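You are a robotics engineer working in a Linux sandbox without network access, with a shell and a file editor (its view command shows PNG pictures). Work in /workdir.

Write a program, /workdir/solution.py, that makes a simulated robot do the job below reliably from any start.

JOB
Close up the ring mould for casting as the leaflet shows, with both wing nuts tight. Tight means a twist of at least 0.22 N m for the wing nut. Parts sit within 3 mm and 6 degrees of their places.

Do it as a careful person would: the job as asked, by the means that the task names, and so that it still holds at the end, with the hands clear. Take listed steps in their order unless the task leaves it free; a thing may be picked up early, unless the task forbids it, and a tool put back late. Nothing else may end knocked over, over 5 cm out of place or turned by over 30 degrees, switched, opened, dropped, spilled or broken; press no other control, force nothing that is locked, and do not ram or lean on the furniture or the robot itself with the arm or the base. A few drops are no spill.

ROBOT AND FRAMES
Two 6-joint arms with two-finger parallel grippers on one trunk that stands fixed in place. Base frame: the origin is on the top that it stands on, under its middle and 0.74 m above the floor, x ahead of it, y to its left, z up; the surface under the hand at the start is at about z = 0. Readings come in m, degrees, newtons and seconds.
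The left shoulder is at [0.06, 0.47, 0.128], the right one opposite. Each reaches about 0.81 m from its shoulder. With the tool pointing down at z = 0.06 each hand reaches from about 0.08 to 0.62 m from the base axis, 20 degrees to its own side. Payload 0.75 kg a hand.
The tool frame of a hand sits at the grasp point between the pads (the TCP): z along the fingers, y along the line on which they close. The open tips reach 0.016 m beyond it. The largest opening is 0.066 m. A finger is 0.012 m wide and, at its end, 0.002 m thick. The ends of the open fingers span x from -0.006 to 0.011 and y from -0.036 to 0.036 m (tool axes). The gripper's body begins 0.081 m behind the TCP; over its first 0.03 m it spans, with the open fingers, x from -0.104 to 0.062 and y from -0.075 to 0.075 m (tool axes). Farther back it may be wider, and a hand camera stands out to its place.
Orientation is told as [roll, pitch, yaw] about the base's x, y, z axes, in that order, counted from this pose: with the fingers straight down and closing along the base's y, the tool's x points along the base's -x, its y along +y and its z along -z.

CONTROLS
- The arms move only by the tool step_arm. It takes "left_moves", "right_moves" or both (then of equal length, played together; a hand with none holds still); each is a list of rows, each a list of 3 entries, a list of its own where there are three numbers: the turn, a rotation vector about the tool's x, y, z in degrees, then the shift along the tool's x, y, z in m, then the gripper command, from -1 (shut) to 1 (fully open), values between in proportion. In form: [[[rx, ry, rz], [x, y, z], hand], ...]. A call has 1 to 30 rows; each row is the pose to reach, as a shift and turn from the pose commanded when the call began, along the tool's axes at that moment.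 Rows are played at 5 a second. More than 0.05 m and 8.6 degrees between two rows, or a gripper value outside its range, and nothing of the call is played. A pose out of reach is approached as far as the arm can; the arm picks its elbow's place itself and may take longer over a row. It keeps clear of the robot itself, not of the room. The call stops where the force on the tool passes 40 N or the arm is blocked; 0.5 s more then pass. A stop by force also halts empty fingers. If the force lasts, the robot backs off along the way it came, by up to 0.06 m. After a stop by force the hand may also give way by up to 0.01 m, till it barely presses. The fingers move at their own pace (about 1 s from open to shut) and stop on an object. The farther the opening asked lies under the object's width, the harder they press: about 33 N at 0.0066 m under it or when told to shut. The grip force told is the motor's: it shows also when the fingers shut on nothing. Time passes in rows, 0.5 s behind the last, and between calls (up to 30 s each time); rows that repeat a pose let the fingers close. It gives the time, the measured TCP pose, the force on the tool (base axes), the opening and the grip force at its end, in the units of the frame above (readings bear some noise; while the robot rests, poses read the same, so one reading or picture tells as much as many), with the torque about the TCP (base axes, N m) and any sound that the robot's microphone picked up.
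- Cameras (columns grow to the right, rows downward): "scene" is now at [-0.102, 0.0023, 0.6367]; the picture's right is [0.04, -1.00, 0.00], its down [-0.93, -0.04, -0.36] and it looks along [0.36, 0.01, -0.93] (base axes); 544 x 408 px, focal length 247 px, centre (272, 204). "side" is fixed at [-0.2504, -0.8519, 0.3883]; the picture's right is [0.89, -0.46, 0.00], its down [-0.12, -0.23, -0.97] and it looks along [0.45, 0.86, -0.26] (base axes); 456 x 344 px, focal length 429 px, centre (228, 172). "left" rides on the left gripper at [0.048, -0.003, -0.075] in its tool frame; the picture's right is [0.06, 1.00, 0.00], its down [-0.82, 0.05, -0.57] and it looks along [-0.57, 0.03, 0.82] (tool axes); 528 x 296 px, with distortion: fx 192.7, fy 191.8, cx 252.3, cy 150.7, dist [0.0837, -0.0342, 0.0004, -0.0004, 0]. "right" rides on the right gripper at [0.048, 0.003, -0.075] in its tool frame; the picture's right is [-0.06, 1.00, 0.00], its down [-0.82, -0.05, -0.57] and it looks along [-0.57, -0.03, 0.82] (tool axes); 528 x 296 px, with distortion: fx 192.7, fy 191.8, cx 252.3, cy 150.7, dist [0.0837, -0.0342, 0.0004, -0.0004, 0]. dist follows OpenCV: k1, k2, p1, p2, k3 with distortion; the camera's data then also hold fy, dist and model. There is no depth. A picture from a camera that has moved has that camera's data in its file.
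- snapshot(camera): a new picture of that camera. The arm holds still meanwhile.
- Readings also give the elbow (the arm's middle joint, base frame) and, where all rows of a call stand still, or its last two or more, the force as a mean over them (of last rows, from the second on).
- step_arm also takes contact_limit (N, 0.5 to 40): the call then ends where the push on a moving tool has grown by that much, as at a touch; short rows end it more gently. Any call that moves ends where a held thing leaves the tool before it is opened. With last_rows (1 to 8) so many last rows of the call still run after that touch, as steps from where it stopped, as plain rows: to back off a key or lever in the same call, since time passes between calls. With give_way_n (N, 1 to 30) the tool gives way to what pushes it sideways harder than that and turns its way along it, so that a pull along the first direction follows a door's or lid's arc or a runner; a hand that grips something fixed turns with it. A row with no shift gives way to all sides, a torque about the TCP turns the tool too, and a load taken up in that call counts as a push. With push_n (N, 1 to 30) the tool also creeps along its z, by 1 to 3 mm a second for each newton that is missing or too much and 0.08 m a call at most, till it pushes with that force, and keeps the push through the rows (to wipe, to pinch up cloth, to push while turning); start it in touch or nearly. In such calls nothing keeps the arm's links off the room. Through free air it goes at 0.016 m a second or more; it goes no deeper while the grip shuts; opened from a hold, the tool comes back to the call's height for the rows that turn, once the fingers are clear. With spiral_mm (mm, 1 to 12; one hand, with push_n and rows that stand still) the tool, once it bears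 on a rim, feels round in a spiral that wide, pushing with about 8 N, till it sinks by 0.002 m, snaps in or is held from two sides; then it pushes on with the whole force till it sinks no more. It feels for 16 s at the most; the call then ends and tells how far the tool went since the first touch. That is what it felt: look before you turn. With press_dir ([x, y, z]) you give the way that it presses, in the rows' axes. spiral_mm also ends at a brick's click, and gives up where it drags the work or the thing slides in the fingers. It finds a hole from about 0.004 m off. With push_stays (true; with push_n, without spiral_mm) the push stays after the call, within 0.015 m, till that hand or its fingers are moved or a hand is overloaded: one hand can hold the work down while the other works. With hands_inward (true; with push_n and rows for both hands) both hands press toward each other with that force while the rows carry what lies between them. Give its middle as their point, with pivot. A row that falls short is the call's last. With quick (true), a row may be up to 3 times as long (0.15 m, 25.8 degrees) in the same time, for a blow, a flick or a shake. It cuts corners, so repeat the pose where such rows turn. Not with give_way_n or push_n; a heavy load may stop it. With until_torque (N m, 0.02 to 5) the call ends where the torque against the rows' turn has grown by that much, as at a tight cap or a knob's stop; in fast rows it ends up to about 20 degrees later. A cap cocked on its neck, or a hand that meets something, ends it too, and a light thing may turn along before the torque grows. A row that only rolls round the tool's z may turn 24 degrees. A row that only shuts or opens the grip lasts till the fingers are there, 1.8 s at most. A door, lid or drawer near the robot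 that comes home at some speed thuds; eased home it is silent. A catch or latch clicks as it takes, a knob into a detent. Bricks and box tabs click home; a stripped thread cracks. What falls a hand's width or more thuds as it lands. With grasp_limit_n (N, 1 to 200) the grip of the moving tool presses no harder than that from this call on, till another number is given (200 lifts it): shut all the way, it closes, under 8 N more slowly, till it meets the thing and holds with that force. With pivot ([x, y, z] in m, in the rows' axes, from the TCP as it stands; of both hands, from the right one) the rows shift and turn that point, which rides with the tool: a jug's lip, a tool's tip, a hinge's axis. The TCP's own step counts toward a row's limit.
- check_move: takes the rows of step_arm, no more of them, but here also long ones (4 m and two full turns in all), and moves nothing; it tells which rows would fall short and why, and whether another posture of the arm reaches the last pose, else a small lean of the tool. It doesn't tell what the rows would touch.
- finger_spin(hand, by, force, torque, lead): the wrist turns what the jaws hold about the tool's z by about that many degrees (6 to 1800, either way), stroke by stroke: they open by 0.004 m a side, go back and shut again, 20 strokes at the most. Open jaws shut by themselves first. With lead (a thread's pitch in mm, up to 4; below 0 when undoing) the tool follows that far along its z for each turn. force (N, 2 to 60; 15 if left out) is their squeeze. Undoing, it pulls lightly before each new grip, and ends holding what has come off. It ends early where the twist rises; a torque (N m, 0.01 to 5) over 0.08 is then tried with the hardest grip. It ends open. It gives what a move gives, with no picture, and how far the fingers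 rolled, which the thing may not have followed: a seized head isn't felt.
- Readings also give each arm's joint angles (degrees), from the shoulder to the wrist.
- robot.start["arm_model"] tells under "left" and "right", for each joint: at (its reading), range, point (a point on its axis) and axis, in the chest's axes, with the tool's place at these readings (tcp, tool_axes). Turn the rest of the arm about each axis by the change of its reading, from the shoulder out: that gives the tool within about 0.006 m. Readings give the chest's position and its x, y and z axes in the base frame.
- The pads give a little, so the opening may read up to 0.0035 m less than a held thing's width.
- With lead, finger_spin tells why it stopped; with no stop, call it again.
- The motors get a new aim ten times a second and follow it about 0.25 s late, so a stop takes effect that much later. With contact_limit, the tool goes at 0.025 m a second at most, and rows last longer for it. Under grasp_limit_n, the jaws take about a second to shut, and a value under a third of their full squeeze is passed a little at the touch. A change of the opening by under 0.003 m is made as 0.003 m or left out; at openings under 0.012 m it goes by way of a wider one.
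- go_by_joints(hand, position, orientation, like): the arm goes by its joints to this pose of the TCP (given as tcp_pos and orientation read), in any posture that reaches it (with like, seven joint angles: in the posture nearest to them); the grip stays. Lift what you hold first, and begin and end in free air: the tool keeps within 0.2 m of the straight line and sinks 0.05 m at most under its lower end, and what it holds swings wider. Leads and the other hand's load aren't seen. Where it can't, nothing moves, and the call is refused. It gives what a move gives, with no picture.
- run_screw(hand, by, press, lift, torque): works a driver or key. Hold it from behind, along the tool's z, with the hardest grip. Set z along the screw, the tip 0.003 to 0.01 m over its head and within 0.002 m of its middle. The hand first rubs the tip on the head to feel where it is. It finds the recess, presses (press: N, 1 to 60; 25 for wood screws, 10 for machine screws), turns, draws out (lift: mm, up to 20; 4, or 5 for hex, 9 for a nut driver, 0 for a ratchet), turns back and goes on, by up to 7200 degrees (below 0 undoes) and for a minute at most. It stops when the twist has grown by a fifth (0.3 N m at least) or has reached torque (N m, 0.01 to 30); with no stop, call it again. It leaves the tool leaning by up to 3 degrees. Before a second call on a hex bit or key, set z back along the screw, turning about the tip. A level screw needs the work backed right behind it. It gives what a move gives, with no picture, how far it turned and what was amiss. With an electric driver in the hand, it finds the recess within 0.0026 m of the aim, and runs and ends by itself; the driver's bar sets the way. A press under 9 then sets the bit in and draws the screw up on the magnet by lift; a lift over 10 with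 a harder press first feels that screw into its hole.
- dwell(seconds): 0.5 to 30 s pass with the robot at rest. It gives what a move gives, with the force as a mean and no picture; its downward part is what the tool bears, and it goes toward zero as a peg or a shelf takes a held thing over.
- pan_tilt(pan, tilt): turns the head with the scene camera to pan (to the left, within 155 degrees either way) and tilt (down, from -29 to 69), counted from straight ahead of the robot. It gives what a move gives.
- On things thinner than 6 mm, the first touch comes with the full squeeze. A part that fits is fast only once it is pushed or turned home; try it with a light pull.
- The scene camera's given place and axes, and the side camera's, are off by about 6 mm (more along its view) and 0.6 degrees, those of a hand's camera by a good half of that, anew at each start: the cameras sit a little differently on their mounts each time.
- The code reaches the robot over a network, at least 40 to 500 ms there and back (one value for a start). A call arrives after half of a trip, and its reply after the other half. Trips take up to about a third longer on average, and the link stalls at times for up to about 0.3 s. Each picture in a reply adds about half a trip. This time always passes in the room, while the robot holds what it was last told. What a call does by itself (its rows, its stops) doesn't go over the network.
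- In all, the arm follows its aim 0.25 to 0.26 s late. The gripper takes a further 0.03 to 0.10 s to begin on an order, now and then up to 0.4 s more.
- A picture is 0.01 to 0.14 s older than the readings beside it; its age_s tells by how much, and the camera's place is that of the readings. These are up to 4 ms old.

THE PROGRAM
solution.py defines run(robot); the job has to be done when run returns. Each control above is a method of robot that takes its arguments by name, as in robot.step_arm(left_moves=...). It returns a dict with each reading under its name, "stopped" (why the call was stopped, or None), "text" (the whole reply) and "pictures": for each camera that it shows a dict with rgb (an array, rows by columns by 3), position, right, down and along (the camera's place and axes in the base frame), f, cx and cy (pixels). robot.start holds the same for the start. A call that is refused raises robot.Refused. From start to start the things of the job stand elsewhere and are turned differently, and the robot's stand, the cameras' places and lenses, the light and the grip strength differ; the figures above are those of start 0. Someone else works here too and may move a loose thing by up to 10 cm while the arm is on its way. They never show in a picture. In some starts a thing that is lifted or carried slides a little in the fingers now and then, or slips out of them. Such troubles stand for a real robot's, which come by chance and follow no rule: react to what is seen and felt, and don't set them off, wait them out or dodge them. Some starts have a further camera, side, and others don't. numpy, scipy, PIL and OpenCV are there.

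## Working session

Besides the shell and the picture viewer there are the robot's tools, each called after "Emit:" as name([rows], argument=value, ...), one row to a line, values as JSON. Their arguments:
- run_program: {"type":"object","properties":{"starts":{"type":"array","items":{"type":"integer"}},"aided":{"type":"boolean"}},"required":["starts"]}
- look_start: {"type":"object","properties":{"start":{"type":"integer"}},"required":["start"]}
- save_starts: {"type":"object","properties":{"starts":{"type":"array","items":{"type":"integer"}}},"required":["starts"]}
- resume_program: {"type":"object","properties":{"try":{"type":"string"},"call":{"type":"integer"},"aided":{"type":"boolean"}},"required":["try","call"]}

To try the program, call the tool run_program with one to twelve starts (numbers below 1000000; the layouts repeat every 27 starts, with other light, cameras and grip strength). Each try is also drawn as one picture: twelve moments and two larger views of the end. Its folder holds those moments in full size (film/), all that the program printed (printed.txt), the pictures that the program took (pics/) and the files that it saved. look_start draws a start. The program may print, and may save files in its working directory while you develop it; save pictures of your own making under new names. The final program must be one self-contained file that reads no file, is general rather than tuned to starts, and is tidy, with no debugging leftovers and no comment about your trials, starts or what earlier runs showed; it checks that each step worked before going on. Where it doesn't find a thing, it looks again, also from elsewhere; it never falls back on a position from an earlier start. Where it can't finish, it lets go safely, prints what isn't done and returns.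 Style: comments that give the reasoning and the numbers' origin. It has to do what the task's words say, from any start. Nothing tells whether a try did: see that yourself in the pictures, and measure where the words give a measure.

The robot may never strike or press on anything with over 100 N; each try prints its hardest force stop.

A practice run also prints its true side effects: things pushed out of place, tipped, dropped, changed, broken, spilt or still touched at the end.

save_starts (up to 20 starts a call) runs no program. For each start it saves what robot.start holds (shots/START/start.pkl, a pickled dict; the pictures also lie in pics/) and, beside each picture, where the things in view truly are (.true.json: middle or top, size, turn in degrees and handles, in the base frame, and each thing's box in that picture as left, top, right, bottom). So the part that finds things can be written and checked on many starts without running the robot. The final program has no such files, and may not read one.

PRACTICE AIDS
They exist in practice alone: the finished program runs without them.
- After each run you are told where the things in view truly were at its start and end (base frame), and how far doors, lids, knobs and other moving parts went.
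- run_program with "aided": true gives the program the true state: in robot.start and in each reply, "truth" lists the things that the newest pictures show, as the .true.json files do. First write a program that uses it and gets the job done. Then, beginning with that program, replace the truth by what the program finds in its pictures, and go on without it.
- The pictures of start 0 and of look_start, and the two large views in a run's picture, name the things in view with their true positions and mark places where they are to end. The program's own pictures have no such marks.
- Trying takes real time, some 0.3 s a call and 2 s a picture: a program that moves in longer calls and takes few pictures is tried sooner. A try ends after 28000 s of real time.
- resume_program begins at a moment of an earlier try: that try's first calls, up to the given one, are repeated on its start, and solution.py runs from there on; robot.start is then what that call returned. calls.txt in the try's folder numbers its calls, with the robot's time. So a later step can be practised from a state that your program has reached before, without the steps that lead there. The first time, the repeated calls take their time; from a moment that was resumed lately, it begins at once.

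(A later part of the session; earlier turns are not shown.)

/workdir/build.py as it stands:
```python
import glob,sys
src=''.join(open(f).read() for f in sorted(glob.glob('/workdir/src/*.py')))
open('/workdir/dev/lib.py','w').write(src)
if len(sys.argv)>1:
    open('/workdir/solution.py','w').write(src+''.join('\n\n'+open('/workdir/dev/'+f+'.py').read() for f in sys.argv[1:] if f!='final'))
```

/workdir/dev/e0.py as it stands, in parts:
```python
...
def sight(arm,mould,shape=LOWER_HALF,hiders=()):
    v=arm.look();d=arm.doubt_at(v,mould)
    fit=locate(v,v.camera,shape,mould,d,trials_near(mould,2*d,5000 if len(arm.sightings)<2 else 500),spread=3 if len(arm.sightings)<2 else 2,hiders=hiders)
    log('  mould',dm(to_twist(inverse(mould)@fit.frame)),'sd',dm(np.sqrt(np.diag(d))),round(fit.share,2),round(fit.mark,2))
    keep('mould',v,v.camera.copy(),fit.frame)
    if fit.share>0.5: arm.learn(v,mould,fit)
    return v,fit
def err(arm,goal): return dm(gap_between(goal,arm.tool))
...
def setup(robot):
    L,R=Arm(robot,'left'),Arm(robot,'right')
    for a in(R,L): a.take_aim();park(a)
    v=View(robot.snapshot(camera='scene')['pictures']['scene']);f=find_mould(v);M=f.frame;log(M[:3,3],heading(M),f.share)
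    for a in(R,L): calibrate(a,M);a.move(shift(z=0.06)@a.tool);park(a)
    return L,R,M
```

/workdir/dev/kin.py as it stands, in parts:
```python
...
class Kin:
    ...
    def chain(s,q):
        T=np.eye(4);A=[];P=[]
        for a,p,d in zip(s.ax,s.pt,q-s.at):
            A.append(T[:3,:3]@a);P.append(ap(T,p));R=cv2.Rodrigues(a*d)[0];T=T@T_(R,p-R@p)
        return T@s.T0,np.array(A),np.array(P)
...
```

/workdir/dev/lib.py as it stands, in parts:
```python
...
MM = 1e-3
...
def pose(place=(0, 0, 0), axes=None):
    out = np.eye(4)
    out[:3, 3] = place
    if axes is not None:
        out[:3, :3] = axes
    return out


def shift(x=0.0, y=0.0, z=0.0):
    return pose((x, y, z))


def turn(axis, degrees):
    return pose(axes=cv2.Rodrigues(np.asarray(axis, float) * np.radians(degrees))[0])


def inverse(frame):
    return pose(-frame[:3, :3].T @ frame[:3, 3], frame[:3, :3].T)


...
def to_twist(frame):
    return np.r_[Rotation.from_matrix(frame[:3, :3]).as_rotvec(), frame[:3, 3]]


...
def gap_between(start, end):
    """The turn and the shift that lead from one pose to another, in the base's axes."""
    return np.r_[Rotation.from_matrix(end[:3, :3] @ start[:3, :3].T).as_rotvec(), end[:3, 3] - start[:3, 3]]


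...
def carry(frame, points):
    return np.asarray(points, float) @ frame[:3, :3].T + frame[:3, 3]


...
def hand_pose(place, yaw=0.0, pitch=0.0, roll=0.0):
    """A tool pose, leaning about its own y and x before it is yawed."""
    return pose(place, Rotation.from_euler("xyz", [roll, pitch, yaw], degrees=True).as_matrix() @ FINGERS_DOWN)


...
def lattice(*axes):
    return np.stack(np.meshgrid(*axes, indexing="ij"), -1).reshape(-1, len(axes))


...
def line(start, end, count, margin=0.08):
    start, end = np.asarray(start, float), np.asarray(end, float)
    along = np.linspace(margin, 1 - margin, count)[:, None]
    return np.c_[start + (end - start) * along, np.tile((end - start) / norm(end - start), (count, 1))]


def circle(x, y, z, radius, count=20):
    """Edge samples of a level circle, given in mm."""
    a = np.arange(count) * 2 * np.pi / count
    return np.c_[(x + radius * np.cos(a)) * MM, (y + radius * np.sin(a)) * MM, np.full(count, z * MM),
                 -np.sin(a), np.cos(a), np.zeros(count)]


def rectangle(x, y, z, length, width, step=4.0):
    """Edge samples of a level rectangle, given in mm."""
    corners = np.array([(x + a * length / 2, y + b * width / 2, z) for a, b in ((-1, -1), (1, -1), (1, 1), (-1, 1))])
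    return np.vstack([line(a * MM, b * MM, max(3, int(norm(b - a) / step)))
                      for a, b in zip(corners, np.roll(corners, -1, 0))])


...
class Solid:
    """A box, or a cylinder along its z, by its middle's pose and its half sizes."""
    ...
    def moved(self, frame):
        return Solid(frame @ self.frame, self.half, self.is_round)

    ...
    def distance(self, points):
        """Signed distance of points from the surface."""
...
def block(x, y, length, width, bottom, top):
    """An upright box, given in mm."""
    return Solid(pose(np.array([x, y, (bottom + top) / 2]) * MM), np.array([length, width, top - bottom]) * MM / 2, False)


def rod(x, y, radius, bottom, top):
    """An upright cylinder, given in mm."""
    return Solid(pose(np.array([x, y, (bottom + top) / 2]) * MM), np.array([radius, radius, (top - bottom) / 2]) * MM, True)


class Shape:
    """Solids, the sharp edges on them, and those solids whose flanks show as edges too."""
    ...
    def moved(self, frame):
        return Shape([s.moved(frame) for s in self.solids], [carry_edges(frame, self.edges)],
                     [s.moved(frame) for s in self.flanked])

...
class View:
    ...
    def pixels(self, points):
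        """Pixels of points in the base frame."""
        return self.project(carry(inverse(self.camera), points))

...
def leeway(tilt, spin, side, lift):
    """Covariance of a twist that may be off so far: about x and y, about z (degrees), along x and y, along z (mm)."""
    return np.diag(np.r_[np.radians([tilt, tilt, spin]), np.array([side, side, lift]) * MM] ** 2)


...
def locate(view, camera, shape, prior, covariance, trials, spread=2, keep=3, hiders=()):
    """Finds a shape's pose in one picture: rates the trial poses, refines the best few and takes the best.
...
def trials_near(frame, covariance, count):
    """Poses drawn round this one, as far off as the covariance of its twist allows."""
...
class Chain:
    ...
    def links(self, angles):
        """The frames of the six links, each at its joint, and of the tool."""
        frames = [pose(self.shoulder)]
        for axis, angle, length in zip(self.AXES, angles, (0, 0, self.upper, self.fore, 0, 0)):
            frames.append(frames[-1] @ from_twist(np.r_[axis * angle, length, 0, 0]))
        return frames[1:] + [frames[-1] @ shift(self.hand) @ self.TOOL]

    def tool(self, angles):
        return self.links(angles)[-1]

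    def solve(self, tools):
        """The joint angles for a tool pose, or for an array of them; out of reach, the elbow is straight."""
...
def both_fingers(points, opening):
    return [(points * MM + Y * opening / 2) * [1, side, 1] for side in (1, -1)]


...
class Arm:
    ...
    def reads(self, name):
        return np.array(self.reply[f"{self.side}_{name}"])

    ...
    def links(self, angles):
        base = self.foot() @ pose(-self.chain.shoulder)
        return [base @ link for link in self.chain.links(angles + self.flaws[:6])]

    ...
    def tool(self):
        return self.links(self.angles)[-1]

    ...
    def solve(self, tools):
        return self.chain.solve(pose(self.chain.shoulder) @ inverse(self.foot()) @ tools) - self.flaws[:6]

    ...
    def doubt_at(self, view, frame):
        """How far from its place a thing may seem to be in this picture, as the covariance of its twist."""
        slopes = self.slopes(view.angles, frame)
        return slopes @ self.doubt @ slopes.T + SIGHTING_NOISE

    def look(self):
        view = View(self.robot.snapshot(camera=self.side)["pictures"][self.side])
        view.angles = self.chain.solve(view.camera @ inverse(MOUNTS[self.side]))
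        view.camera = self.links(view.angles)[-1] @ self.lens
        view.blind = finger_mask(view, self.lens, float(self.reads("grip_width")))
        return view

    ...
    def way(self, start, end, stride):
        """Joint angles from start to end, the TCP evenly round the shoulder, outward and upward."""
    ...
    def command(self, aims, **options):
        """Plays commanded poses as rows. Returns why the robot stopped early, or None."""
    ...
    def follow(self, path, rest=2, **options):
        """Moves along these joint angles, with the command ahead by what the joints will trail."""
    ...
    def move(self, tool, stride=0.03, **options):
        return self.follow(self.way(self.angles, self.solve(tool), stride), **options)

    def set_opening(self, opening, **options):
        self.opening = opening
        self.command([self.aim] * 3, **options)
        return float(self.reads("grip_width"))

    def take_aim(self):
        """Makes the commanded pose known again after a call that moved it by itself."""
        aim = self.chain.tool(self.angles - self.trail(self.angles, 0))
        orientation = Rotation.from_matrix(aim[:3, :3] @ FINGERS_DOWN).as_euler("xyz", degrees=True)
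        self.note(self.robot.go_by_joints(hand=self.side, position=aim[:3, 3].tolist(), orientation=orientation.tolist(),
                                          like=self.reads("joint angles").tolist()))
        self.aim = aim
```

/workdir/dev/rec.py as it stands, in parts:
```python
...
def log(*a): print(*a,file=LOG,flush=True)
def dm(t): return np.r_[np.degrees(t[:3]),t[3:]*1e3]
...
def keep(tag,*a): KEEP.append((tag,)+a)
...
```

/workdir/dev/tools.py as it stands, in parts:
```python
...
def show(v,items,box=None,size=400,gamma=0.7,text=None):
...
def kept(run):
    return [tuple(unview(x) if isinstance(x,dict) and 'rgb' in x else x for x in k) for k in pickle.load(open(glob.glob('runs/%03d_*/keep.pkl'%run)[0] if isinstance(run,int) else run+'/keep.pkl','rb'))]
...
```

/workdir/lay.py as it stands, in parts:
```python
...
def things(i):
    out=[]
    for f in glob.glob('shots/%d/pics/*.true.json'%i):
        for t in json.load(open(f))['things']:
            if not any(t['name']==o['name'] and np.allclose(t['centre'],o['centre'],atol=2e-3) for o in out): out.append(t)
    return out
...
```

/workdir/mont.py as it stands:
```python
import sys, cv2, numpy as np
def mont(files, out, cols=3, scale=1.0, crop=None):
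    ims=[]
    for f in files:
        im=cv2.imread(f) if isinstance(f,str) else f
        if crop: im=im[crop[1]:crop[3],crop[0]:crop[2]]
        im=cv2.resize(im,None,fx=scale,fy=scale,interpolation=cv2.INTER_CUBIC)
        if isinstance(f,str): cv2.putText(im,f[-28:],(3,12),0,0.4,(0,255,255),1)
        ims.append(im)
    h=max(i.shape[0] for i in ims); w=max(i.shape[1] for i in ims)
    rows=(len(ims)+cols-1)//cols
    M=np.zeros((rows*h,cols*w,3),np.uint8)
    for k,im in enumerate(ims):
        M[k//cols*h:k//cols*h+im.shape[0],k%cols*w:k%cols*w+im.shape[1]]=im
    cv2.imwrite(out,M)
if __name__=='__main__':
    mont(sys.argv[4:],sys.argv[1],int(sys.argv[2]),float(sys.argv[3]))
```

Emit:
run_program(starts=[1])

```text
start 1: the program ran to its end; ended at 150 s after 77 calls; force stops 0; side effects: none; picture: runs/010_start1/film.png
truly, at the start (base frame, m): dowel pin middle [0.11, 0.278, 0.016], turned 148.0 degrees; slot core middle [0.336, 0.17, 0.015], turned -22.0 degrees; slot core middle [0.152, 0.241, 0.015], turned 127.0 degrees; slot core middle [0.065, 0.24, 0.015], turned -68.0 degrees; slot core middle [0.089, 0.178, 0.015], turned 112.0 degrees; upper mould half middle [0.261, -0.293, 0.017], turned 41.0 degrees; pouring bush middle [0.333, 0.277, 0.02], turned 166.0 degrees; thick washer middle [0.046, -0.122, 0.003], turned -30.0 degrees; thick washer middle [0.039, 0.074, 0.003], turned -135.0 degrees; wing nut middle [0.1, 0.001, 0.011], turned 96.0 degrees; wing nut middle [0.211, -0.149, 0.011], turned -166.0 degrees; mould leaflet middle [0.492, 0.058, 0.133], turned -92.0 degrees; aluminium ingot middle [0.496, 0.42, 0.016], turned -2.0 degrees; aluminium ingot middle [0.501, 0.345, 0.016], turned 3.0 degrees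; dowel holder middle [0.256, 0.27, 0.008], turned -90.0 degrees
truly, at the end (base frame, m): dowel pin middle [0.11, 0.278, 0.016], turned 148.0 degrees; dowel pin middle [-0.005, 0.099, 0.016], turned -144.0 degrees; slot core middle [0.336, 0.17, 0.015], turned -22.0 degrees; slot core middle [0.152, 0.241, 0.015], turned 127.0 degrees; slot core middle [0.065, 0.24, 0.015], turned -68.0 degrees; slot core middle [0.089, 0.178, 0.015], turned 112.0 degrees; upper mould half middle [0.261, -0.293, 0.017], turned 41.0 degrees; pouring bush middle [0.333, 0.277, 0.02], turned 166.0 degrees; thick washer middle [0.046, -0.122, 0.003], turned -30.0 degrees; thick washer middle [0.039, 0.074, 0.003], turned -135.0 degrees; wing nut middle [0.1, 0.001, 0.011], turned 96.0 degrees; wing nut middle [0.211, -0.149, 0.011], turned -166.0 degrees; dowel holder middle [0.256, 0.27, 0.008], turned -90.0 degrees; aluminium ingot middle [0.496, 0.42, 0.016], turned -2.0 degrees; aluminium ingot middle [0.501, 0.345, 0.016], turned 3.0 degrees; raw d-ring middle [0.131, -0.675, 0.027], turned -90.0 degrees
```

```bash
cd /workdir; grep -v 'mould\|err' runs/010_start1/log.txt | tail -23 | cut -c1-420; cat > dev/t17.py <<'E'
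from tools import *
K=kept(10)
ims=[]
for k in K:
    if k[0]=='post':
        v=k[1]
        pts=np.vstack([circle(0,0,0,50,24)[:,:3],circle(0,0,40,50,24)[:,:3],rectangle(0,0,100,70,70,10)[:,:3]]+[[[0,0,z]] for z in np.arange(0,.3,.02)])
        ims.append(show(v,[(v.pixels(pts),(0,0,255))],(120,0,290,296),600,text=str(v.camera[:3,3])))
    if k[0]=='hand':
        v=k[1];T=k[2][-1]
        d=abs(T[1,0])>.7
        pts=lattice(*((np.array([0.]),np.arange(-.08,.081,.02)) if d else (np.arange(-.1,.081,.02),np.array([0.]))),np.arange(-.2,.021,.02))
        ims.append(show(v,[(v.pixels(carry(T,pts)),(0,0,255)),(v.pixels(carry(T,[[0,0,0],[0,0,-.08]])),(0,255,255))],(120,0,290,296),600,.5))
ims=[i[::-1,::-1].copy() for i in ims]
mont(ims,'v/a.png',3)
E
python3 dev/t17.py
```

```text
flaws [-0.22 -0.27 -0.07  1.4  -2.18  1.34] [-0.04  0.14 -0.15 -8.05 -4.26 -0.14] [-0.14 -0.05 -0.    0.08 -0.15 -0.04]
11.749593601459898
54.039485617059384
0 -0.16 {'stopped': None, 'text': 'every row is in reach', 'every row is in reach': ''}
0 -0.13 {'stopped': None, 'text': 'every row is in reach', 'every row is in reach': ''}
0 -0.11 {'stopped': None, 'text': 'every row is in reach', 'every row is in reach': ''}
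0 -0.09 {'stopped': None, 'text': "right hand would fall short: row 1 (row 1: the arm would meet the robot's body; short by 0.015 m and 0.0 degrees; no clear posture reaches the last pose from here)", 'right hand would fall short': "row 1 (row 1: the arm would meet the robot's body; short by 0.015 m and 0.0 degrees; no clear posture reaches the last pose from here)"}
0 -0.07 {'stopped': None, 'text': "right hand would fall short: row 1 (row 1: the arm would meet the robot's body; short by 0.034 m and 0.0 degrees; no clear posture reaches the last pose from here)", 'right hand would fall short': "row 1 (row 1: the arm would meet the robot's body; short by 0.034 m and 0.0 degrees; no clear posture reaches the last pose from here)"}
90 -0.16 {'stopped': None, 'text': 'every row is in reach', 'every row is in reach': ''}
90 -0.13 {'stopped': None, 'text': "right hand would fall short: row 1 (row 1: the arm would meet the robot's body; short by 0.007 m and 0.0 degrees; no clear posture reaches the last pose from here; it does with the tool turned by [9.0, 12.0, 1.0] degrees about the base axes)", 'right hand would fall short': "row 1 (row 1: the arm would meet the robot's body; short by 0.007 m and 0.0 degrees; no clear posture reache
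90 -0.11 {'stopped': None, 'text': "right hand would fall short: row 1 (row 1: the arm would meet the robot's body; short by 0.027 m and 0.0 degrees; no clear posture reaches the last pose from here; it does with the tool turned by [9.0, 12.0, 1.0] degrees about the base axes)", 'right hand would fall short': "row 1 (row 1: the arm would meet the robot's body; short by 0.027 m and 0.0 degrees; no clear posture reache
90 -0.09 {'stopped': None, 'text': "right hand would fall short: row 1 (row 1: the arm would meet the robot's body; short by 0.047 m and 0.0 degrees; no clear posture reaches the last pose from here; it does with the tool turned by [4.0, -30.0, 0.0] degrees about the base axes)", 'right hand would fall short': "row 1 (row 1: the arm would meet the robot's body; short by 0.047 m and 0.0 degrees; no clear posture reach
90 -0.07 {'stopped': None, 'text': "right hand would fall short: row 1 (row 1: the arm would meet the robot's body; short by 0.066 m and 0.0 degrees; no clear posture reaches the last pose from here; it does with the tool turned by [4.0, -30.0, 0.0] degrees about the base axes)", 'right hand would fall short': "row 1 (row 1: the arm would meet the robot's body; short by 0.066 m and 0.0 degrees; no clear posture reach
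180 -0.16 {'stopped': None, 'text': 'every row is in reach', 'every row is in reach': ''}
180 -0.13 {'stopped': None, 'text': 'every row is in reach', 'every row is in reach': ''}
180 -0.11 {'stopped': None, 'text': 'every row is in reach', 'every row is in reach': ''}
180 -0.09 {'stopped': None, 'text': "right hand would fall short: row 1 (row 1: the arm would meet the robot's body; short by 0.015 m and 0.0 degrees; no clear posture reaches the last pose from here)", 'right hand would fall short': "row 1 (row 1: the arm would meet the robot's body; short by 0.015 m and 0.0 degrees; no clear posture reaches the last pose from here)"}
180 -0.07 {'stopped': None, 'text': "right hand would fall short: row 1 (row 1: the arm would meet the robot's body; short by 0.034 m and 0.0 degrees; no clear posture reaches the last pose from here)", 'right hand would fall short': "row 1 (row 1: the arm would meet the robot's body; short by 0.034 m and 0.0 degrees; no clear posture reaches the last pose from here)"}
-90 -0.16 {'stopped': None, 'text': 'every row is in reach', 'every row is in reach': ''}
-90 -0.13 {'stopped': None, 'text': 'every row is in reach', 'every row is in reach': ''}
-90 -0.11 {'stopped': None, 'text': 'every row is in reach', 'every row is in reach': ''}
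-90 -0.09 {'stopped': None, 'text': 'every row is in reach', 'every row is in reach': ''}
-90 -0.07 {'stopped': None, 'text': "right hand would fall short: row 1 (row 1: the arm would meet the robot's body; short by 0.017 m and 0.0 degrees; no clear posture reaches the last pose from here; it does with the tool turned by [9.0, 12.0, 1.0] degrees about the base axes)", 'right hand would fall short': "row 1 (row 1: the arm would meet the robot's body; short by 0.017 m and 0.0 degrees; no clear posture reach
```

View /workdir/v/a.png

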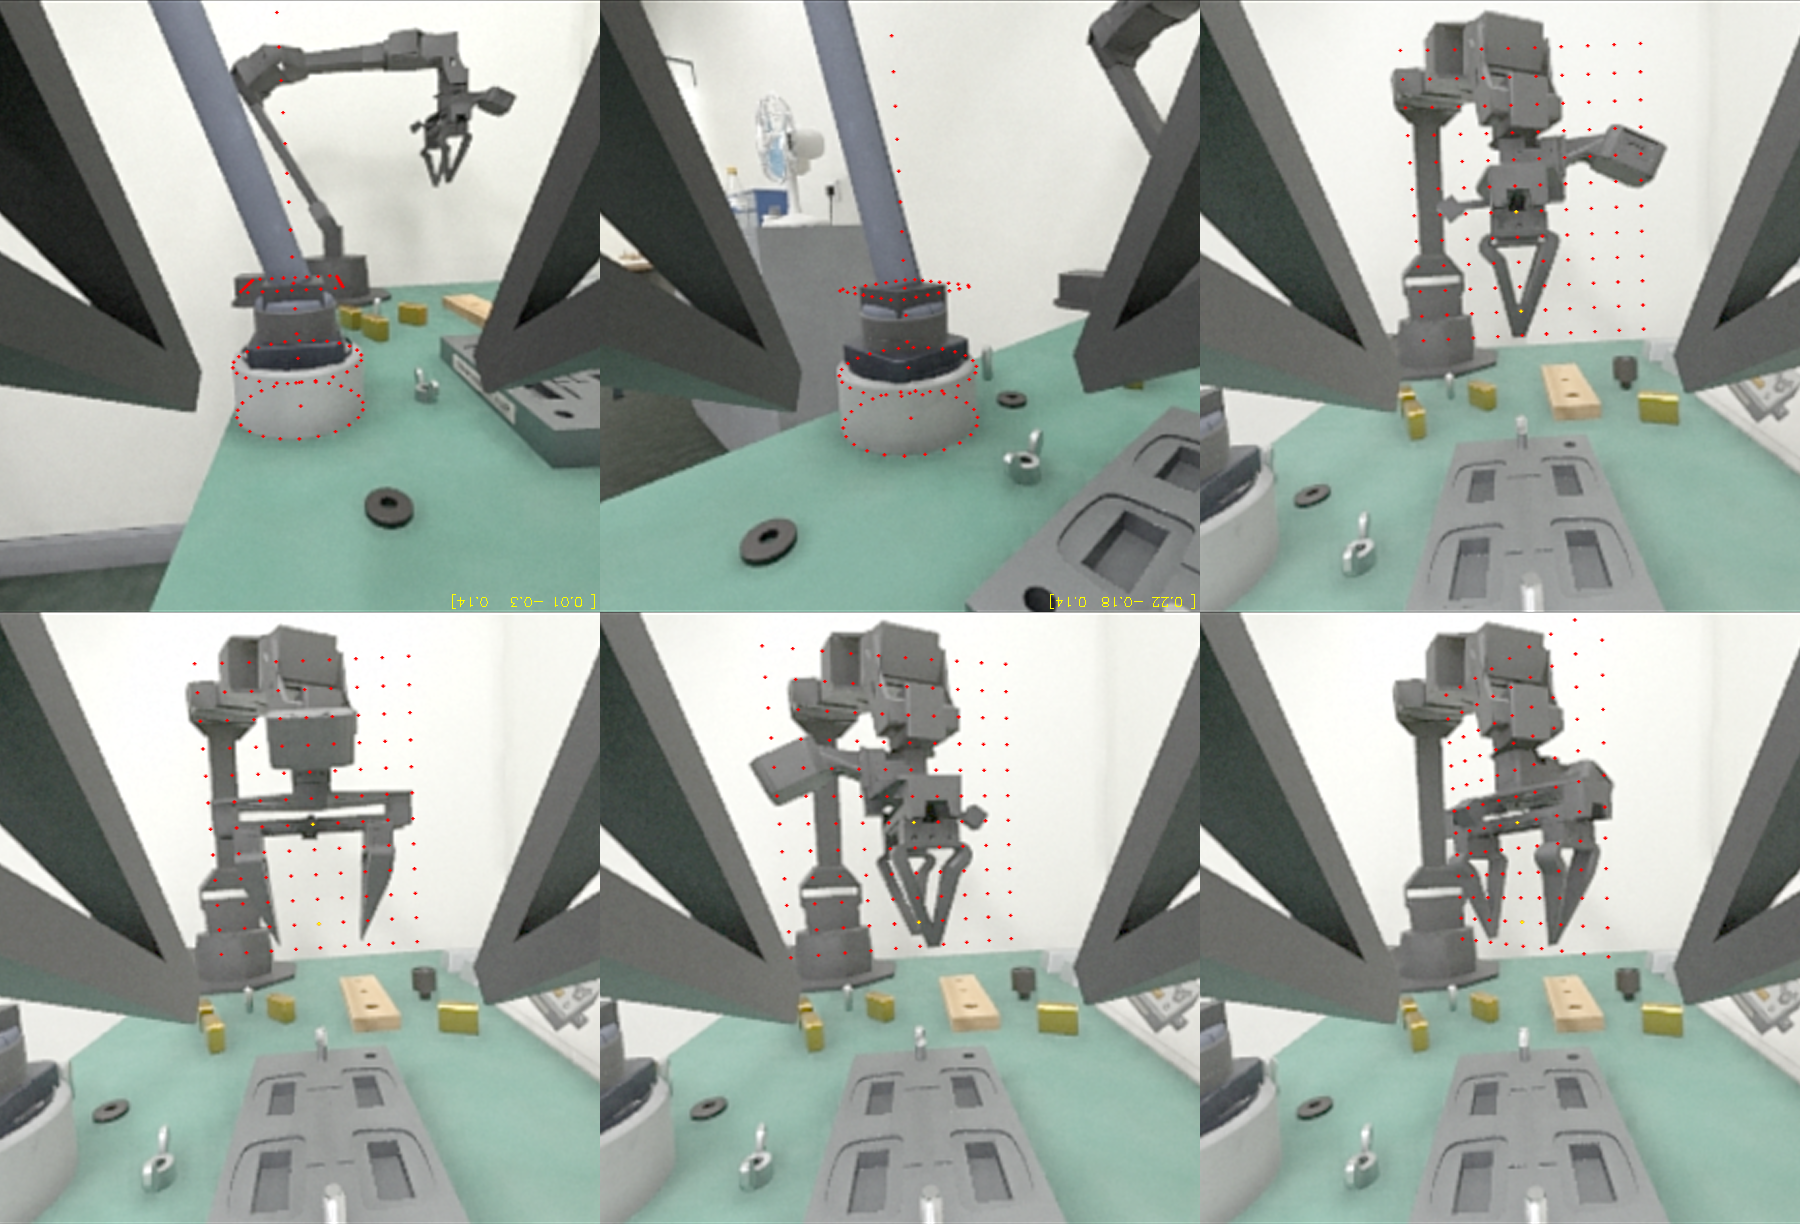

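```bash
cd /workdir; cat > src/20_parts.py <<'E'


# ---------------------------------------------------------------- the parts
# Sizes in mm, measured from close pictures. A part's frame lies in the middle of its foot, z up.
# The mould's frame lies in the middle of the lower half's top face, y along its length.

MOULD_TOP = 24.5 * MM  # above the table
DOWEL_HOLES = [(37, 79), (-37, -79)]
POCKETS = [(x, y) for y in (35, -35) for x in (28, -28)]
STUDS = [(0, 79), (0, -79)]

LOWER_HALF = Shape(
    [block(0, 0, 106, 192, -25, -3), block(0, 0, 30, 250, -25, -15)] + [rod(x, y, 4, 0, 24.5) for x, y in STUDS],
    [rectangle(0, 0, 0, 106, 192, 5)] + [circle(x, y, 0, 4.9, 16) for x, y in DOWEL_HOLES]
    + [rectangle(x, y, -2.7, 16.5, 38.4) for x, y in POCKETS])

PAD = shift(2 * MM, 0, 13.5 * MM)  # the spot on the finger tips that grips, in the tool's frame


class Grip(NamedTuple):
    tool: np.ndarray  # in the part's frame
    width: float
    cost: float


def grips(height, width, leans, spin=0, cost=0.0):
    """Grips across the part at this height (mm), the hand leaning about the line on which it closes."""
    return [Grip(hand_pose((0, 0, height * MM), spin, lean) @ inverse(PAD), width * MM, cost + abs(lean) / 15)
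            for lean in leans]


class Kind:
    """A sort of part: its shape, the turns that leave it as it was, and the ways to grip it."""

    def __init__(self, name, shape, height, step, two_ended, ways):
        self.name, self.shape, self.height = name, shape, height * MM
        self.spins = np.array([turn(Z, angle) for angle in range(0, 360, step)])
        self.likes = np.vstack([self.spins, shift(z=self.height) @ turn(X, 180) @ self.spins]) if two_ended else self.spins
        self.grips = sorted(ways, key=lambda grip: grip.cost)


LEANS = (0, -15, 15, -25, 25, -35, 35, -45, 45, -55, 55)
PIN = Kind("dowel pin", Shape([rod(0, 0, 5, 0, 31)], [circle(0, 0, 32, 3.5, 12)], [rod(0, 0, 5, 2, 30)]),
           32, 15, True, grips(24, 10, LEANS))
CORE = Kind("slot core", Shape([block(0, 0, 16, 38, 0, 28)], [rectangle(0, 0, 29, 13.3, 35.2, 3)],
                               [block(0, 0, 16, 38, 2, 27)]),
            29, 180, True, grips(21, 16, LEANS, 90) + grips(21, 38, LEANS, 0, 1.5))
UPPER_HALF = Kind("upper half", Shape(
    [block(0, 0, 106, 192, 0, 13), rod(0, 0, 18, 0, 34)],
    [rectangle(0, 0, 13, 106, 192, 5), circle(0, 0, 34, 18), circle(0, 0, 34, 8.4)]
    + [circle(x, y, 13, 5.25, 12) for x, y in DOWEL_HOLES] + [circle(x, y, 13, 4.5, 12) for x, y in STUDS]
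    + [rectangle(x, y, 13, 16.8, 38.8) for x, y in POCKETS]),
    34, 180, False, [grip for spin in (90, 0, 45, 135) for grip in grips(19, 36, [0], spin, abs(spin - 90) / 90)])
BUSH = Kind("pouring bush", Shape([rod(0, 0, 16, 13, 40), rod(0, 0, 8, 0, 13)],
                                  [circle(0, 0, 40, 16, 24), circle(0, 0, 40, 13.3, 24)], [rod(0, 0, 16, 14, 40)]),
            40, 15, False, grips(26, 32, LEANS))
WASHER = Kind("washer", Shape([rod(0, 0, 12, 0, 5)], [circle(0, 0, 5, 12.1, 24), circle(0, 0, 5, 4.5, 12)]),
              5, 15, True, grips(3, 24, LEANS))
NUT = Kind("wing nut", Shape([rod(0, 0, 8, 0, 10.5), block(14, 0, 13, 4, 6, 20), block(-14, 0, 13, 4, 6, 20)],
                             [circle(0, 0, 11, 7.5), circle(0, 0, 11, 3.9, 12)]
                             + [line((s * 12 * MM, y * MM, 20.7 * MM), (s * 19 * MM, y * MM, 20 * MM), 4)
                                for s in (1, -1) for y in (1.9, -1.9)]),
           21, 180, False, grips(5, 17, [0]))


class Thing:
    """A part that has been seen, and where."""

    def __init__(self, kind, frame):
        self.kind, self.frame = kind, frame

    @property
    def solids(self):
        return [solid.moved(self.frame) for solid in self.kind.shape.solids]

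    @property
    def middle(self):
        return carry(self.frame, Z * self.kind.height / 2)
E
cat > src/55_room.py <<'E'


# ---------------------------------------------------------------- room to move

# The robot's own fixed parts, measured from the hands' pictures: the head's post, and the arms' feet.
POST = [rod(0, 0, 50, 0, 40), block(0, 0, 74, 74, 40, 53), rod(0, 0, 33, 53, 102),
        rod(0, 0, 18, 0, 450).moved(shift(-0.003, 0, 0.1) @ turn(Y, -20))]
FEET = [solid for y in (470, -470) for solid in (rod(60, y, 102, 0, 12), rod(60, y, 72, 0, 150), block(-60, y, 100, 104, 0, 70))]

# The hand behind the fingers, in the tool's frame: rail, small camera, motor, big camera housing, wrist.
HAND_BODY = [block(-1, 0, 52, 156, -106, -62), block(42, 0, 36, 22, -92, -70), block(-8, 0, 62, 52, -140, -106),
             block(-80, 0, 70, 52, -148, -100), block(0, 0, 64, 64, -230, -140)]


def skin(solids, step):
    """Points spread over the solids' surfaces."""
    clouds = []
    for solid in solids:
        points = lattice(*[np.linspace(-1, 1, int(2 * half / step) + 2) for half in solid.half])
        points = points[np.abs(points).max(1) == 1]
        if solid.is_round:
            points[:, :2] *= (np.abs(points[:, :2]).max(1) / np.maximum(np.hypot(*points[:, :2].T), 1e-9))[:, None]
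        clouds.append(carry(solid.frame, points * solid.half))
    return np.vstack(clouds)


BODY_SKIN = skin(HAND_BODY, 0.02)


def hand_points(opening):
    """Points on the hand, in the tool's frame. Each finger is a wedge that grows from its tip to its root."""
    points = []
    for back in (0, 3, 6, 10, 14, 19, 25, 32, 40, 50, 62, 74):
        grown = min(back, 62)
        for x in np.linspace(-2 - 0.36 * grown, 7 + 0.22 * grown, 3 + grown // 20):
            points += [(x, y, 16 - back) for y in (0.1 * grown, 1.5 + 0.43 * grown)]
    return np.vstack([*both_fingers(np.array(points), opening), BODY_SKIN])


def clearance(tools, points, solids, enough=0.03):
    """For each tool pose, how near the points that ride with it come to the solids."""
    clouds = points @ tools[:, :3, :3].transpose(0, 2, 1) + tools[:, None, :3, 3]
    low, high = clouds.min(1), clouds.max(1)
    gaps = np.full(len(tools), enough)
    for solid in solids:
        middle, reach = solid.frame[:3, 3], np.abs(solid.frame[:3, :3]) @ solid.half + enough
        near = ((low < middle + reach) & (high > middle - reach)).all(1)
        if near.any():
            gaps[near] = np.minimum(gaps[near], solid.distance(clouds[near]).min(1))
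    return gaps


def lowest(tools, points):
    """For each tool pose, the height of the lowest point."""
    return (tools[:, 2, :3] @ points.T).min(1) + tools[:, 2, 3]


def route(arm, goal, points, solids):
    """Joint angles that lead through free air to the goal, or None.

    The direct way comes first; then ways that draw the hand up and toward its shoulder at either end.
    """
    def drawn_in(tool, inward, up):
        out = (tool[:3, 3] - arm.chain.shoulder) * [1, 1, 0]
        return shift(*(up * Z - out / norm(out) * min(inward, max(norm(out) - 0.25, 0)))) @ tool

    start = arm.tool
    ends = np.array([start, goal])
    # 15 mm cover what the joints trail on the way; an end that has less sets the measure.
    wanted = min(0.015, clearance(ends, points, solids).min() - 2 * MM, lowest(ends, points).min() - 2 * MM)
    detours = [(0, 0), (0, 0.025), (0.03, 0.05), (0.09, 0.03), (0.09, 0.08), (0.18, 0.08), (0.28, 0.12)]
    for leave, arrive in sorted(itertools.product(detours, repeat=2), key=np.sum):
        stops = [drawn_in(tool, *detour) for tool, detour in ((start, leave), (goal, arrive)) if any(detour)]
        knots = [arm.angles, *arm.solve(np.array(stops + [goal]))]
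        if arm.chain.room(np.array(knots[1:])).min() < 1:
            continue
        path = np.vstack([arm.way(a, b, 0.012) for a, b in zip(knots, knots[1:])])
        tools = np.array([arm.links(angles)[-1] for angles in path])
        if (arm.chain.room(path).min() > min(1, arm.chain.room(arm.angles) - 1)
                and min(clearance(tools, points, solids).min(), lowest(tools, points).min()) > wanted):
            return np.vstack([arm.way(a, b, 0.03) for a, b in zip(knots, knots[1:])])
    return None


def comfort(arm, tools, backs, opening, solids):
    """How good each tool pose is to work at, with the way to it from a pose farther back; -inf if it won't do."""
    points = hand_points(opening)
    # The fingers' tips may just touch the table; the hand's body has to stay well off it.
    usable = (lowest(tools, points) > -0.8 * MM) & (lowest(tools, BODY_SKIN) > 8 * MM)
    room = np.minimum(arm.chain.room(arm.solve(tools)), arm.chain.room(arm.solve(backs)))
    usable &= room > 4
    marks = np.full(len(tools), -np.inf)
    if usable.any():
        tools, backs = tools[usable], backs[usable]
        stages = [tools * (1 - part) + backs * part for part in (0, 0.3, 0.65, 1)]
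        gap = np.min([clearance(stage, points, solids) for stage in stages], 0) / MM
        body_gap = np.min([clearance(stage, BODY_SKIN, solids) for stage in stages[::3]], 0) / MM
        marks[usable] = np.where((gap > 1) & (body_gap > 4), -12 / np.maximum(gap, 1) - 40 / np.maximum(body_gap, 1)
                                 - 15 / np.minimum(room[usable], 30), -np.inf)
    return marks
E
cat > dev/e4.py <<'E'
KINDS={'dowel pin':PIN,'slot core':CORE,'upper mould half':UPPER_HALF,'pouring bush':BUSH,'thick washer':WASHER,'wing nut':NUT}
def true_things(T):
    out=[];fixed=[]
    for t in T:
        c=np.array(t['centre'])
        if t['name'] in KINDS:
            k=KINDS[t['name']];out.append(Thing(k,shift(c[0],c[1],0)@turn(Z,t['yaw']-(90 if k in(CORE,UPPER_HALF) else 0))))
        elif t['name']=='mould leaflet':
            fixed.append(block(0,0,10,420,0,300).moved(shift(c[0],c[1],0)@turn(Z,t['yaw']+90)@shift(-0.092)@turn(Y,28)))
        else: fixed.append(Solid(pose(c)@turn(Z,t['yaw']),np.array(t['size'])/2,False))
    return out,fixed
def tlog(robot,name,near):
    for t in robot.truth or []:
        if KINDS.get(t['name']) is name and norm(np.array(t['centre'])-near)<0.04: log('   TRUTH',t['name'],np.array(t['centre'])*1e3,t['yaw'],t['tilt'],np.array(t['foot_top_z'])*1e3)
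class Job:
    def __init__(s,robot):
        s.robot=robot;L,R,s.M=setup(robot);s.arms=[L,R];s.placed=[];s.things=[];s.fixed=[]
    def solids(s,but=None): return POST+FEET+s.fixed+[x.moved(s.M) for x in LOWER_HALF.solids]+[x for t in s.things+s.placed if t is not but for x in t.solids]
    def go(s,a,goal,held=None):
        pts=hand_points(float(a.reads('grip_width')))
        if held is not None: pts=np.vstack([pts,carry(held[1],skin(held[0].shape.solids,0.012))])
        for o in s.arms:
            if o is not a and abs(o.tool[1,3])<0.4: s.go(o,hand_pose([0.26,0.44*np.sign(o.chain.shoulder[1]),0.22]))
        p=route(a,goal,pts,s.solids());assert p is not None
        a.follow(p)
        if norm(a.tool[:3,3]-goal[:3,3])>0.006: log('resync',err(a,goal));a.take_aim();a.move(goal)
    def plan(s,thing,goals,lift):
        best=(-np.inf,)
        for g in thing.kind.grips:
            for a in s.arms:
                if best[0]>-g.cost-2.3: continue
                picks=thing.frame@thing.kind.likes@g.tool
                m=comfort(a,picks,picks@shift(z=-0.035),g.width+0.014,s.solids(thing))
                if m.max()==-np.inf: continue
                for k,goal in enumerate(goals):
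                    puts=goal@thing.kind.spins@g.tool
                    n=comfort(a,puts,shift(z=lift)@puts,g.width+0.008,s.solids(thing))
                    sc=m.max()+n.max()-g.cost
                    if sc>best[0]: best=(sc,a,g,m.argmax(),k,n.argmax())
        return best
    def pick(s,thing,a,g,like):
        k=thing.kind
        a.opening=g.width+0.014
        grasp=lambda:thing.frame@k.likes[like]@g.tool
        s.go(a,grasp()@shift(z=-0.035));a.command([a.aim]*2)
        v=a.look();c=leeway(0.05,3 if len(k.spins)==2 else .01,4,0.3)+a.doubt_at(v,thing.frame)
        f=locate(v,v.camera,k.shape,thing.frame,c,trials_near(thing.frame,c,600));keep('hover',v,k.name,f.frame)
        log('hover',k.name,a.side,dm(gap_between(thing.frame,f.frame)),round(f.share,2),round(f.mark,2))
        thing.frame=f.frame
        for z in(0.016,0.006,0): a.move(grasp()@shift(z=-z),0.006,rest=1)
        log(' at grasp',err(a,grasp()))
        before=a.tool
        w=a.set_opening(0);log(' width',w,a.reads('gripper_force'),'moved',dm(gap_between(before,a.tool)))
        hold=inverse(a.tool)@thing.frame@k.likes[like]
        hold[:3,3]-=Y*carry(hold,[0,0,carry(g.tool,PAD[:3,3])[2]])[1]
        s.things.remove(thing)
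        a.move(shift(z=0.04)@a.tool,0.01)
        return hold
    def inhand(s,a,k,hold,v):
        c=leeway(2,2 if len(k.spins)==2 else .01,1,1)
        f=locate(v,a.lens,k.shape,hold,c,trials_near(hold,c,300));keep('held',v,k.name,f.frame,a.lens)
        log(' held',dm(gap_between(hold,f.frame)),round(f.share,2),'foot at',(a.tool@f.frame)[:3,3]*1e3);tlog(s.robot,k,a.tool[:3,3])
        return f.frame
    def put(s,k,a,hold,goal,mouth,depth):
        """goal: part frame when its foot is level with the mould's top; mouth: height at which it meets its seat's rim"""
        hover=max(mouth,0.025)+0.012
        s.go(a,shift(z=hover)@goal@inverse(hold),(k,hold))
        hid=[x.moved(a.tool@hold) for x in k.shape.solids]+[x for t in s.placed for x in t.solids]
        up=[t for t in s.placed if t.kind is UPPER_HALF]
        v,f=sight(a,s.M,UPPER_HALF.shape if up else LOWER_HALF,[h for h in hid if not up or h.half[1]<0.09]) if not up else s.sight_upper(a,hid)
        h2=s.inhand(a,k,hold,v)
        if k is UPPER_HALF: hold=h2
        at=lambda z:shift(z=z)@goal@inverse(hold)
        for z in(0.008,0.004,0.0015): a.move(at(mouth+z),0.004,rest=1);log('  ',err(a,at(mouth+z)))
        z=mouth+0.0015
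        while z>-depth:
            z-=0.004;st=a.move(at(z),0.002,rest=1);e=err(a,at(z));log('  z',round(z*1e3,1),e,a.reads('contact_force'),st,a.reads('grip_width'))
            if e[5]>6: break
        foot=inverse(s.M)@a.tool@hold;log(' foot',dm(to_twist(foot)))
        keep('in',a.look(),k.name);tlog(s.robot,k,a.tool[:3,3])
        return foot
    def sight_upper(s,a,hid):
        v=a.look();d=a.doubt_at(v,s.M)+leeway(.1,.2,.3,.5)
        fit=locate(v,v.camera,UPPER_HALF.shape,s.M,d,trials_near(s.M,2*d,300),hiders=[h for h in hid if h.half[1]<0.09 and h.half[0]!=0.018])
        log('  upper',dm(to_twist(inverse(s.M)@fit.frame)),round(fit.share,2));return v,fit
    def release(s,k,a,g,foot):
        a.move(a.tool,rest=1);a.set_opening(g.width+0.008);a.move(a.tool@shift(z=-0.035),0.008)
        s.placed.append(Thing(k,s.M@foot));keep('after',a.look(),k.name);tlog(s.robot,k,(s.M@foot)[:3,3])
def main(robot):
    T=robot.start['truth'];J=Job(robot);J.things,J.fixed=true_things(T)
    J.things.append(Thing(PIN,shift(-0.005,0.099))) if sum(t.kind is PIN for t in J.things)<2 else 0
    for k,spots,mouth,depth,rest in((PIN,DOWEL_HOLES,0,0.024,-.012),(CORE,POCKETS,-.0027,0.024,-.012),(UPPER_HALF,[(0,0)],0.0245,0.008,0),(BUSH,[(0,0)],0.034,-0.012,.022),(WASHER,STUDS,0.0245,-0.005,.013)):
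        goals=[J.M@shift(x*MM,y*MM) for x,y in spots]
        while goals:
            thing=[t for t in J.things if t.kind is k][0];t0=time.time()
            b=J.plan(thing,[shift(z=rest)@g for g in goals],max(mouth,0.025)+0.012-rest)
            if len(b)==1: log('no plan',k.name);return
            sc,a,g,like,i,spin=b;log('PLAN',k.name,round(sc,1),a.side,g.cost,i,'t',round(time.time()-t0,1))
            hold=J.pick(thing,a,g,like)
            foot=J.put(k,a,hold,goals.pop(i)@k.spins[spin],mouth,depth);J.release(k,a,g,foot)
E
python3 build.py rec e0 e4
```

```text
(no output)
```

Emit:
run_program(starts=[1], aided=true)

```text
start 1: the program ran to its end; ended at 372 s after 220 calls; force stops 0; side effects: none; picture: runs/011_start1/film.png
truly, at the start (base frame, m): dowel pin middle [0.11, 0.278, 0.016], turned 148.0 degrees; slot core middle [0.336, 0.17, 0.015], turned -22.0 degrees; slot core middle [0.152, 0.241, 0.015], turned 127.0 degrees; slot core middle [0.065, 0.24, 0.015], turned -68.0 degrees; slot core middle [0.089, 0.178, 0.015], turned 112.0 degrees; upper mould half middle [0.261, -0.293, 0.017], turned 41.0 degrees; pouring bush middle [0.333, 0.277, 0.02], turned 166.0 degrees; thick washer middle [0.046, -0.122, 0.003], turned -30.0 degrees; thick washer middle [0.039, 0.074, 0.003], turned -135.0 degrees; wing nut middle [0.1, 0.001, 0.011], turned 96.0 degrees; wing nut middle [0.211, -0.149, 0.011], turned -166.0 degrees; mould leaflet middle [0.492, 0.058, 0.133], turned -92.0 degrees; aluminium ingot middle [0.496, 0.42, 0.016], turned -2.0 degrees; aluminium ingot middle [0.501, 0.345, 0.016], turned 3.0 degrees; dowel holder middle [0.256, 0.27, 0.008], turned -90.0 degrees
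truly, at the end (base frame, m): dowel pin middle [0.233, 0.079, 0.028], turned 12.0 degrees; dowel pin middle [0.158, -0.066, 0.029], turned 180.0 degrees; slot core middle [0.168, 0.035, 0.027], turned 90.0 degrees; slot core middle [0.204, 0.302, 0.015], turned 128.0 degrees; slot core middle [0.224, 0.035, 0.027], turned -90.0 degrees; slot core middle [0.224, -0.035, 0.027], turned 90.0 degrees; upper mould half middle [0.197, 0.0, 0.047], turned 90.0 degrees; pouring bush middle [0.277, -0.018, 0.016], turned -92.0 degrees; thick washer middle [0.046, -0.122, 0.003], turned -30.0 degrees; thick washer middle [0.039, 0.074, 0.003], turned -135.0 degrees; wing nut middle [0.1, 0.001, 0.011], turned 96.0 degrees; wing nut middle [0.211, -0.149, 0.011], turned -166.0 degrees; mould leaflet middle [0.492, 0.058, 0.133], turned -92.0 degrees; raw rectangle ring middle [0.26, -0.675, 0.025], turned -90.0 degrees; raw d-ring middle [0.303, -0.675, 0.027], turned -90.0 degrees; raw slider middle [0.217, -0.675, 0.026], turned -90.0 degrees
```

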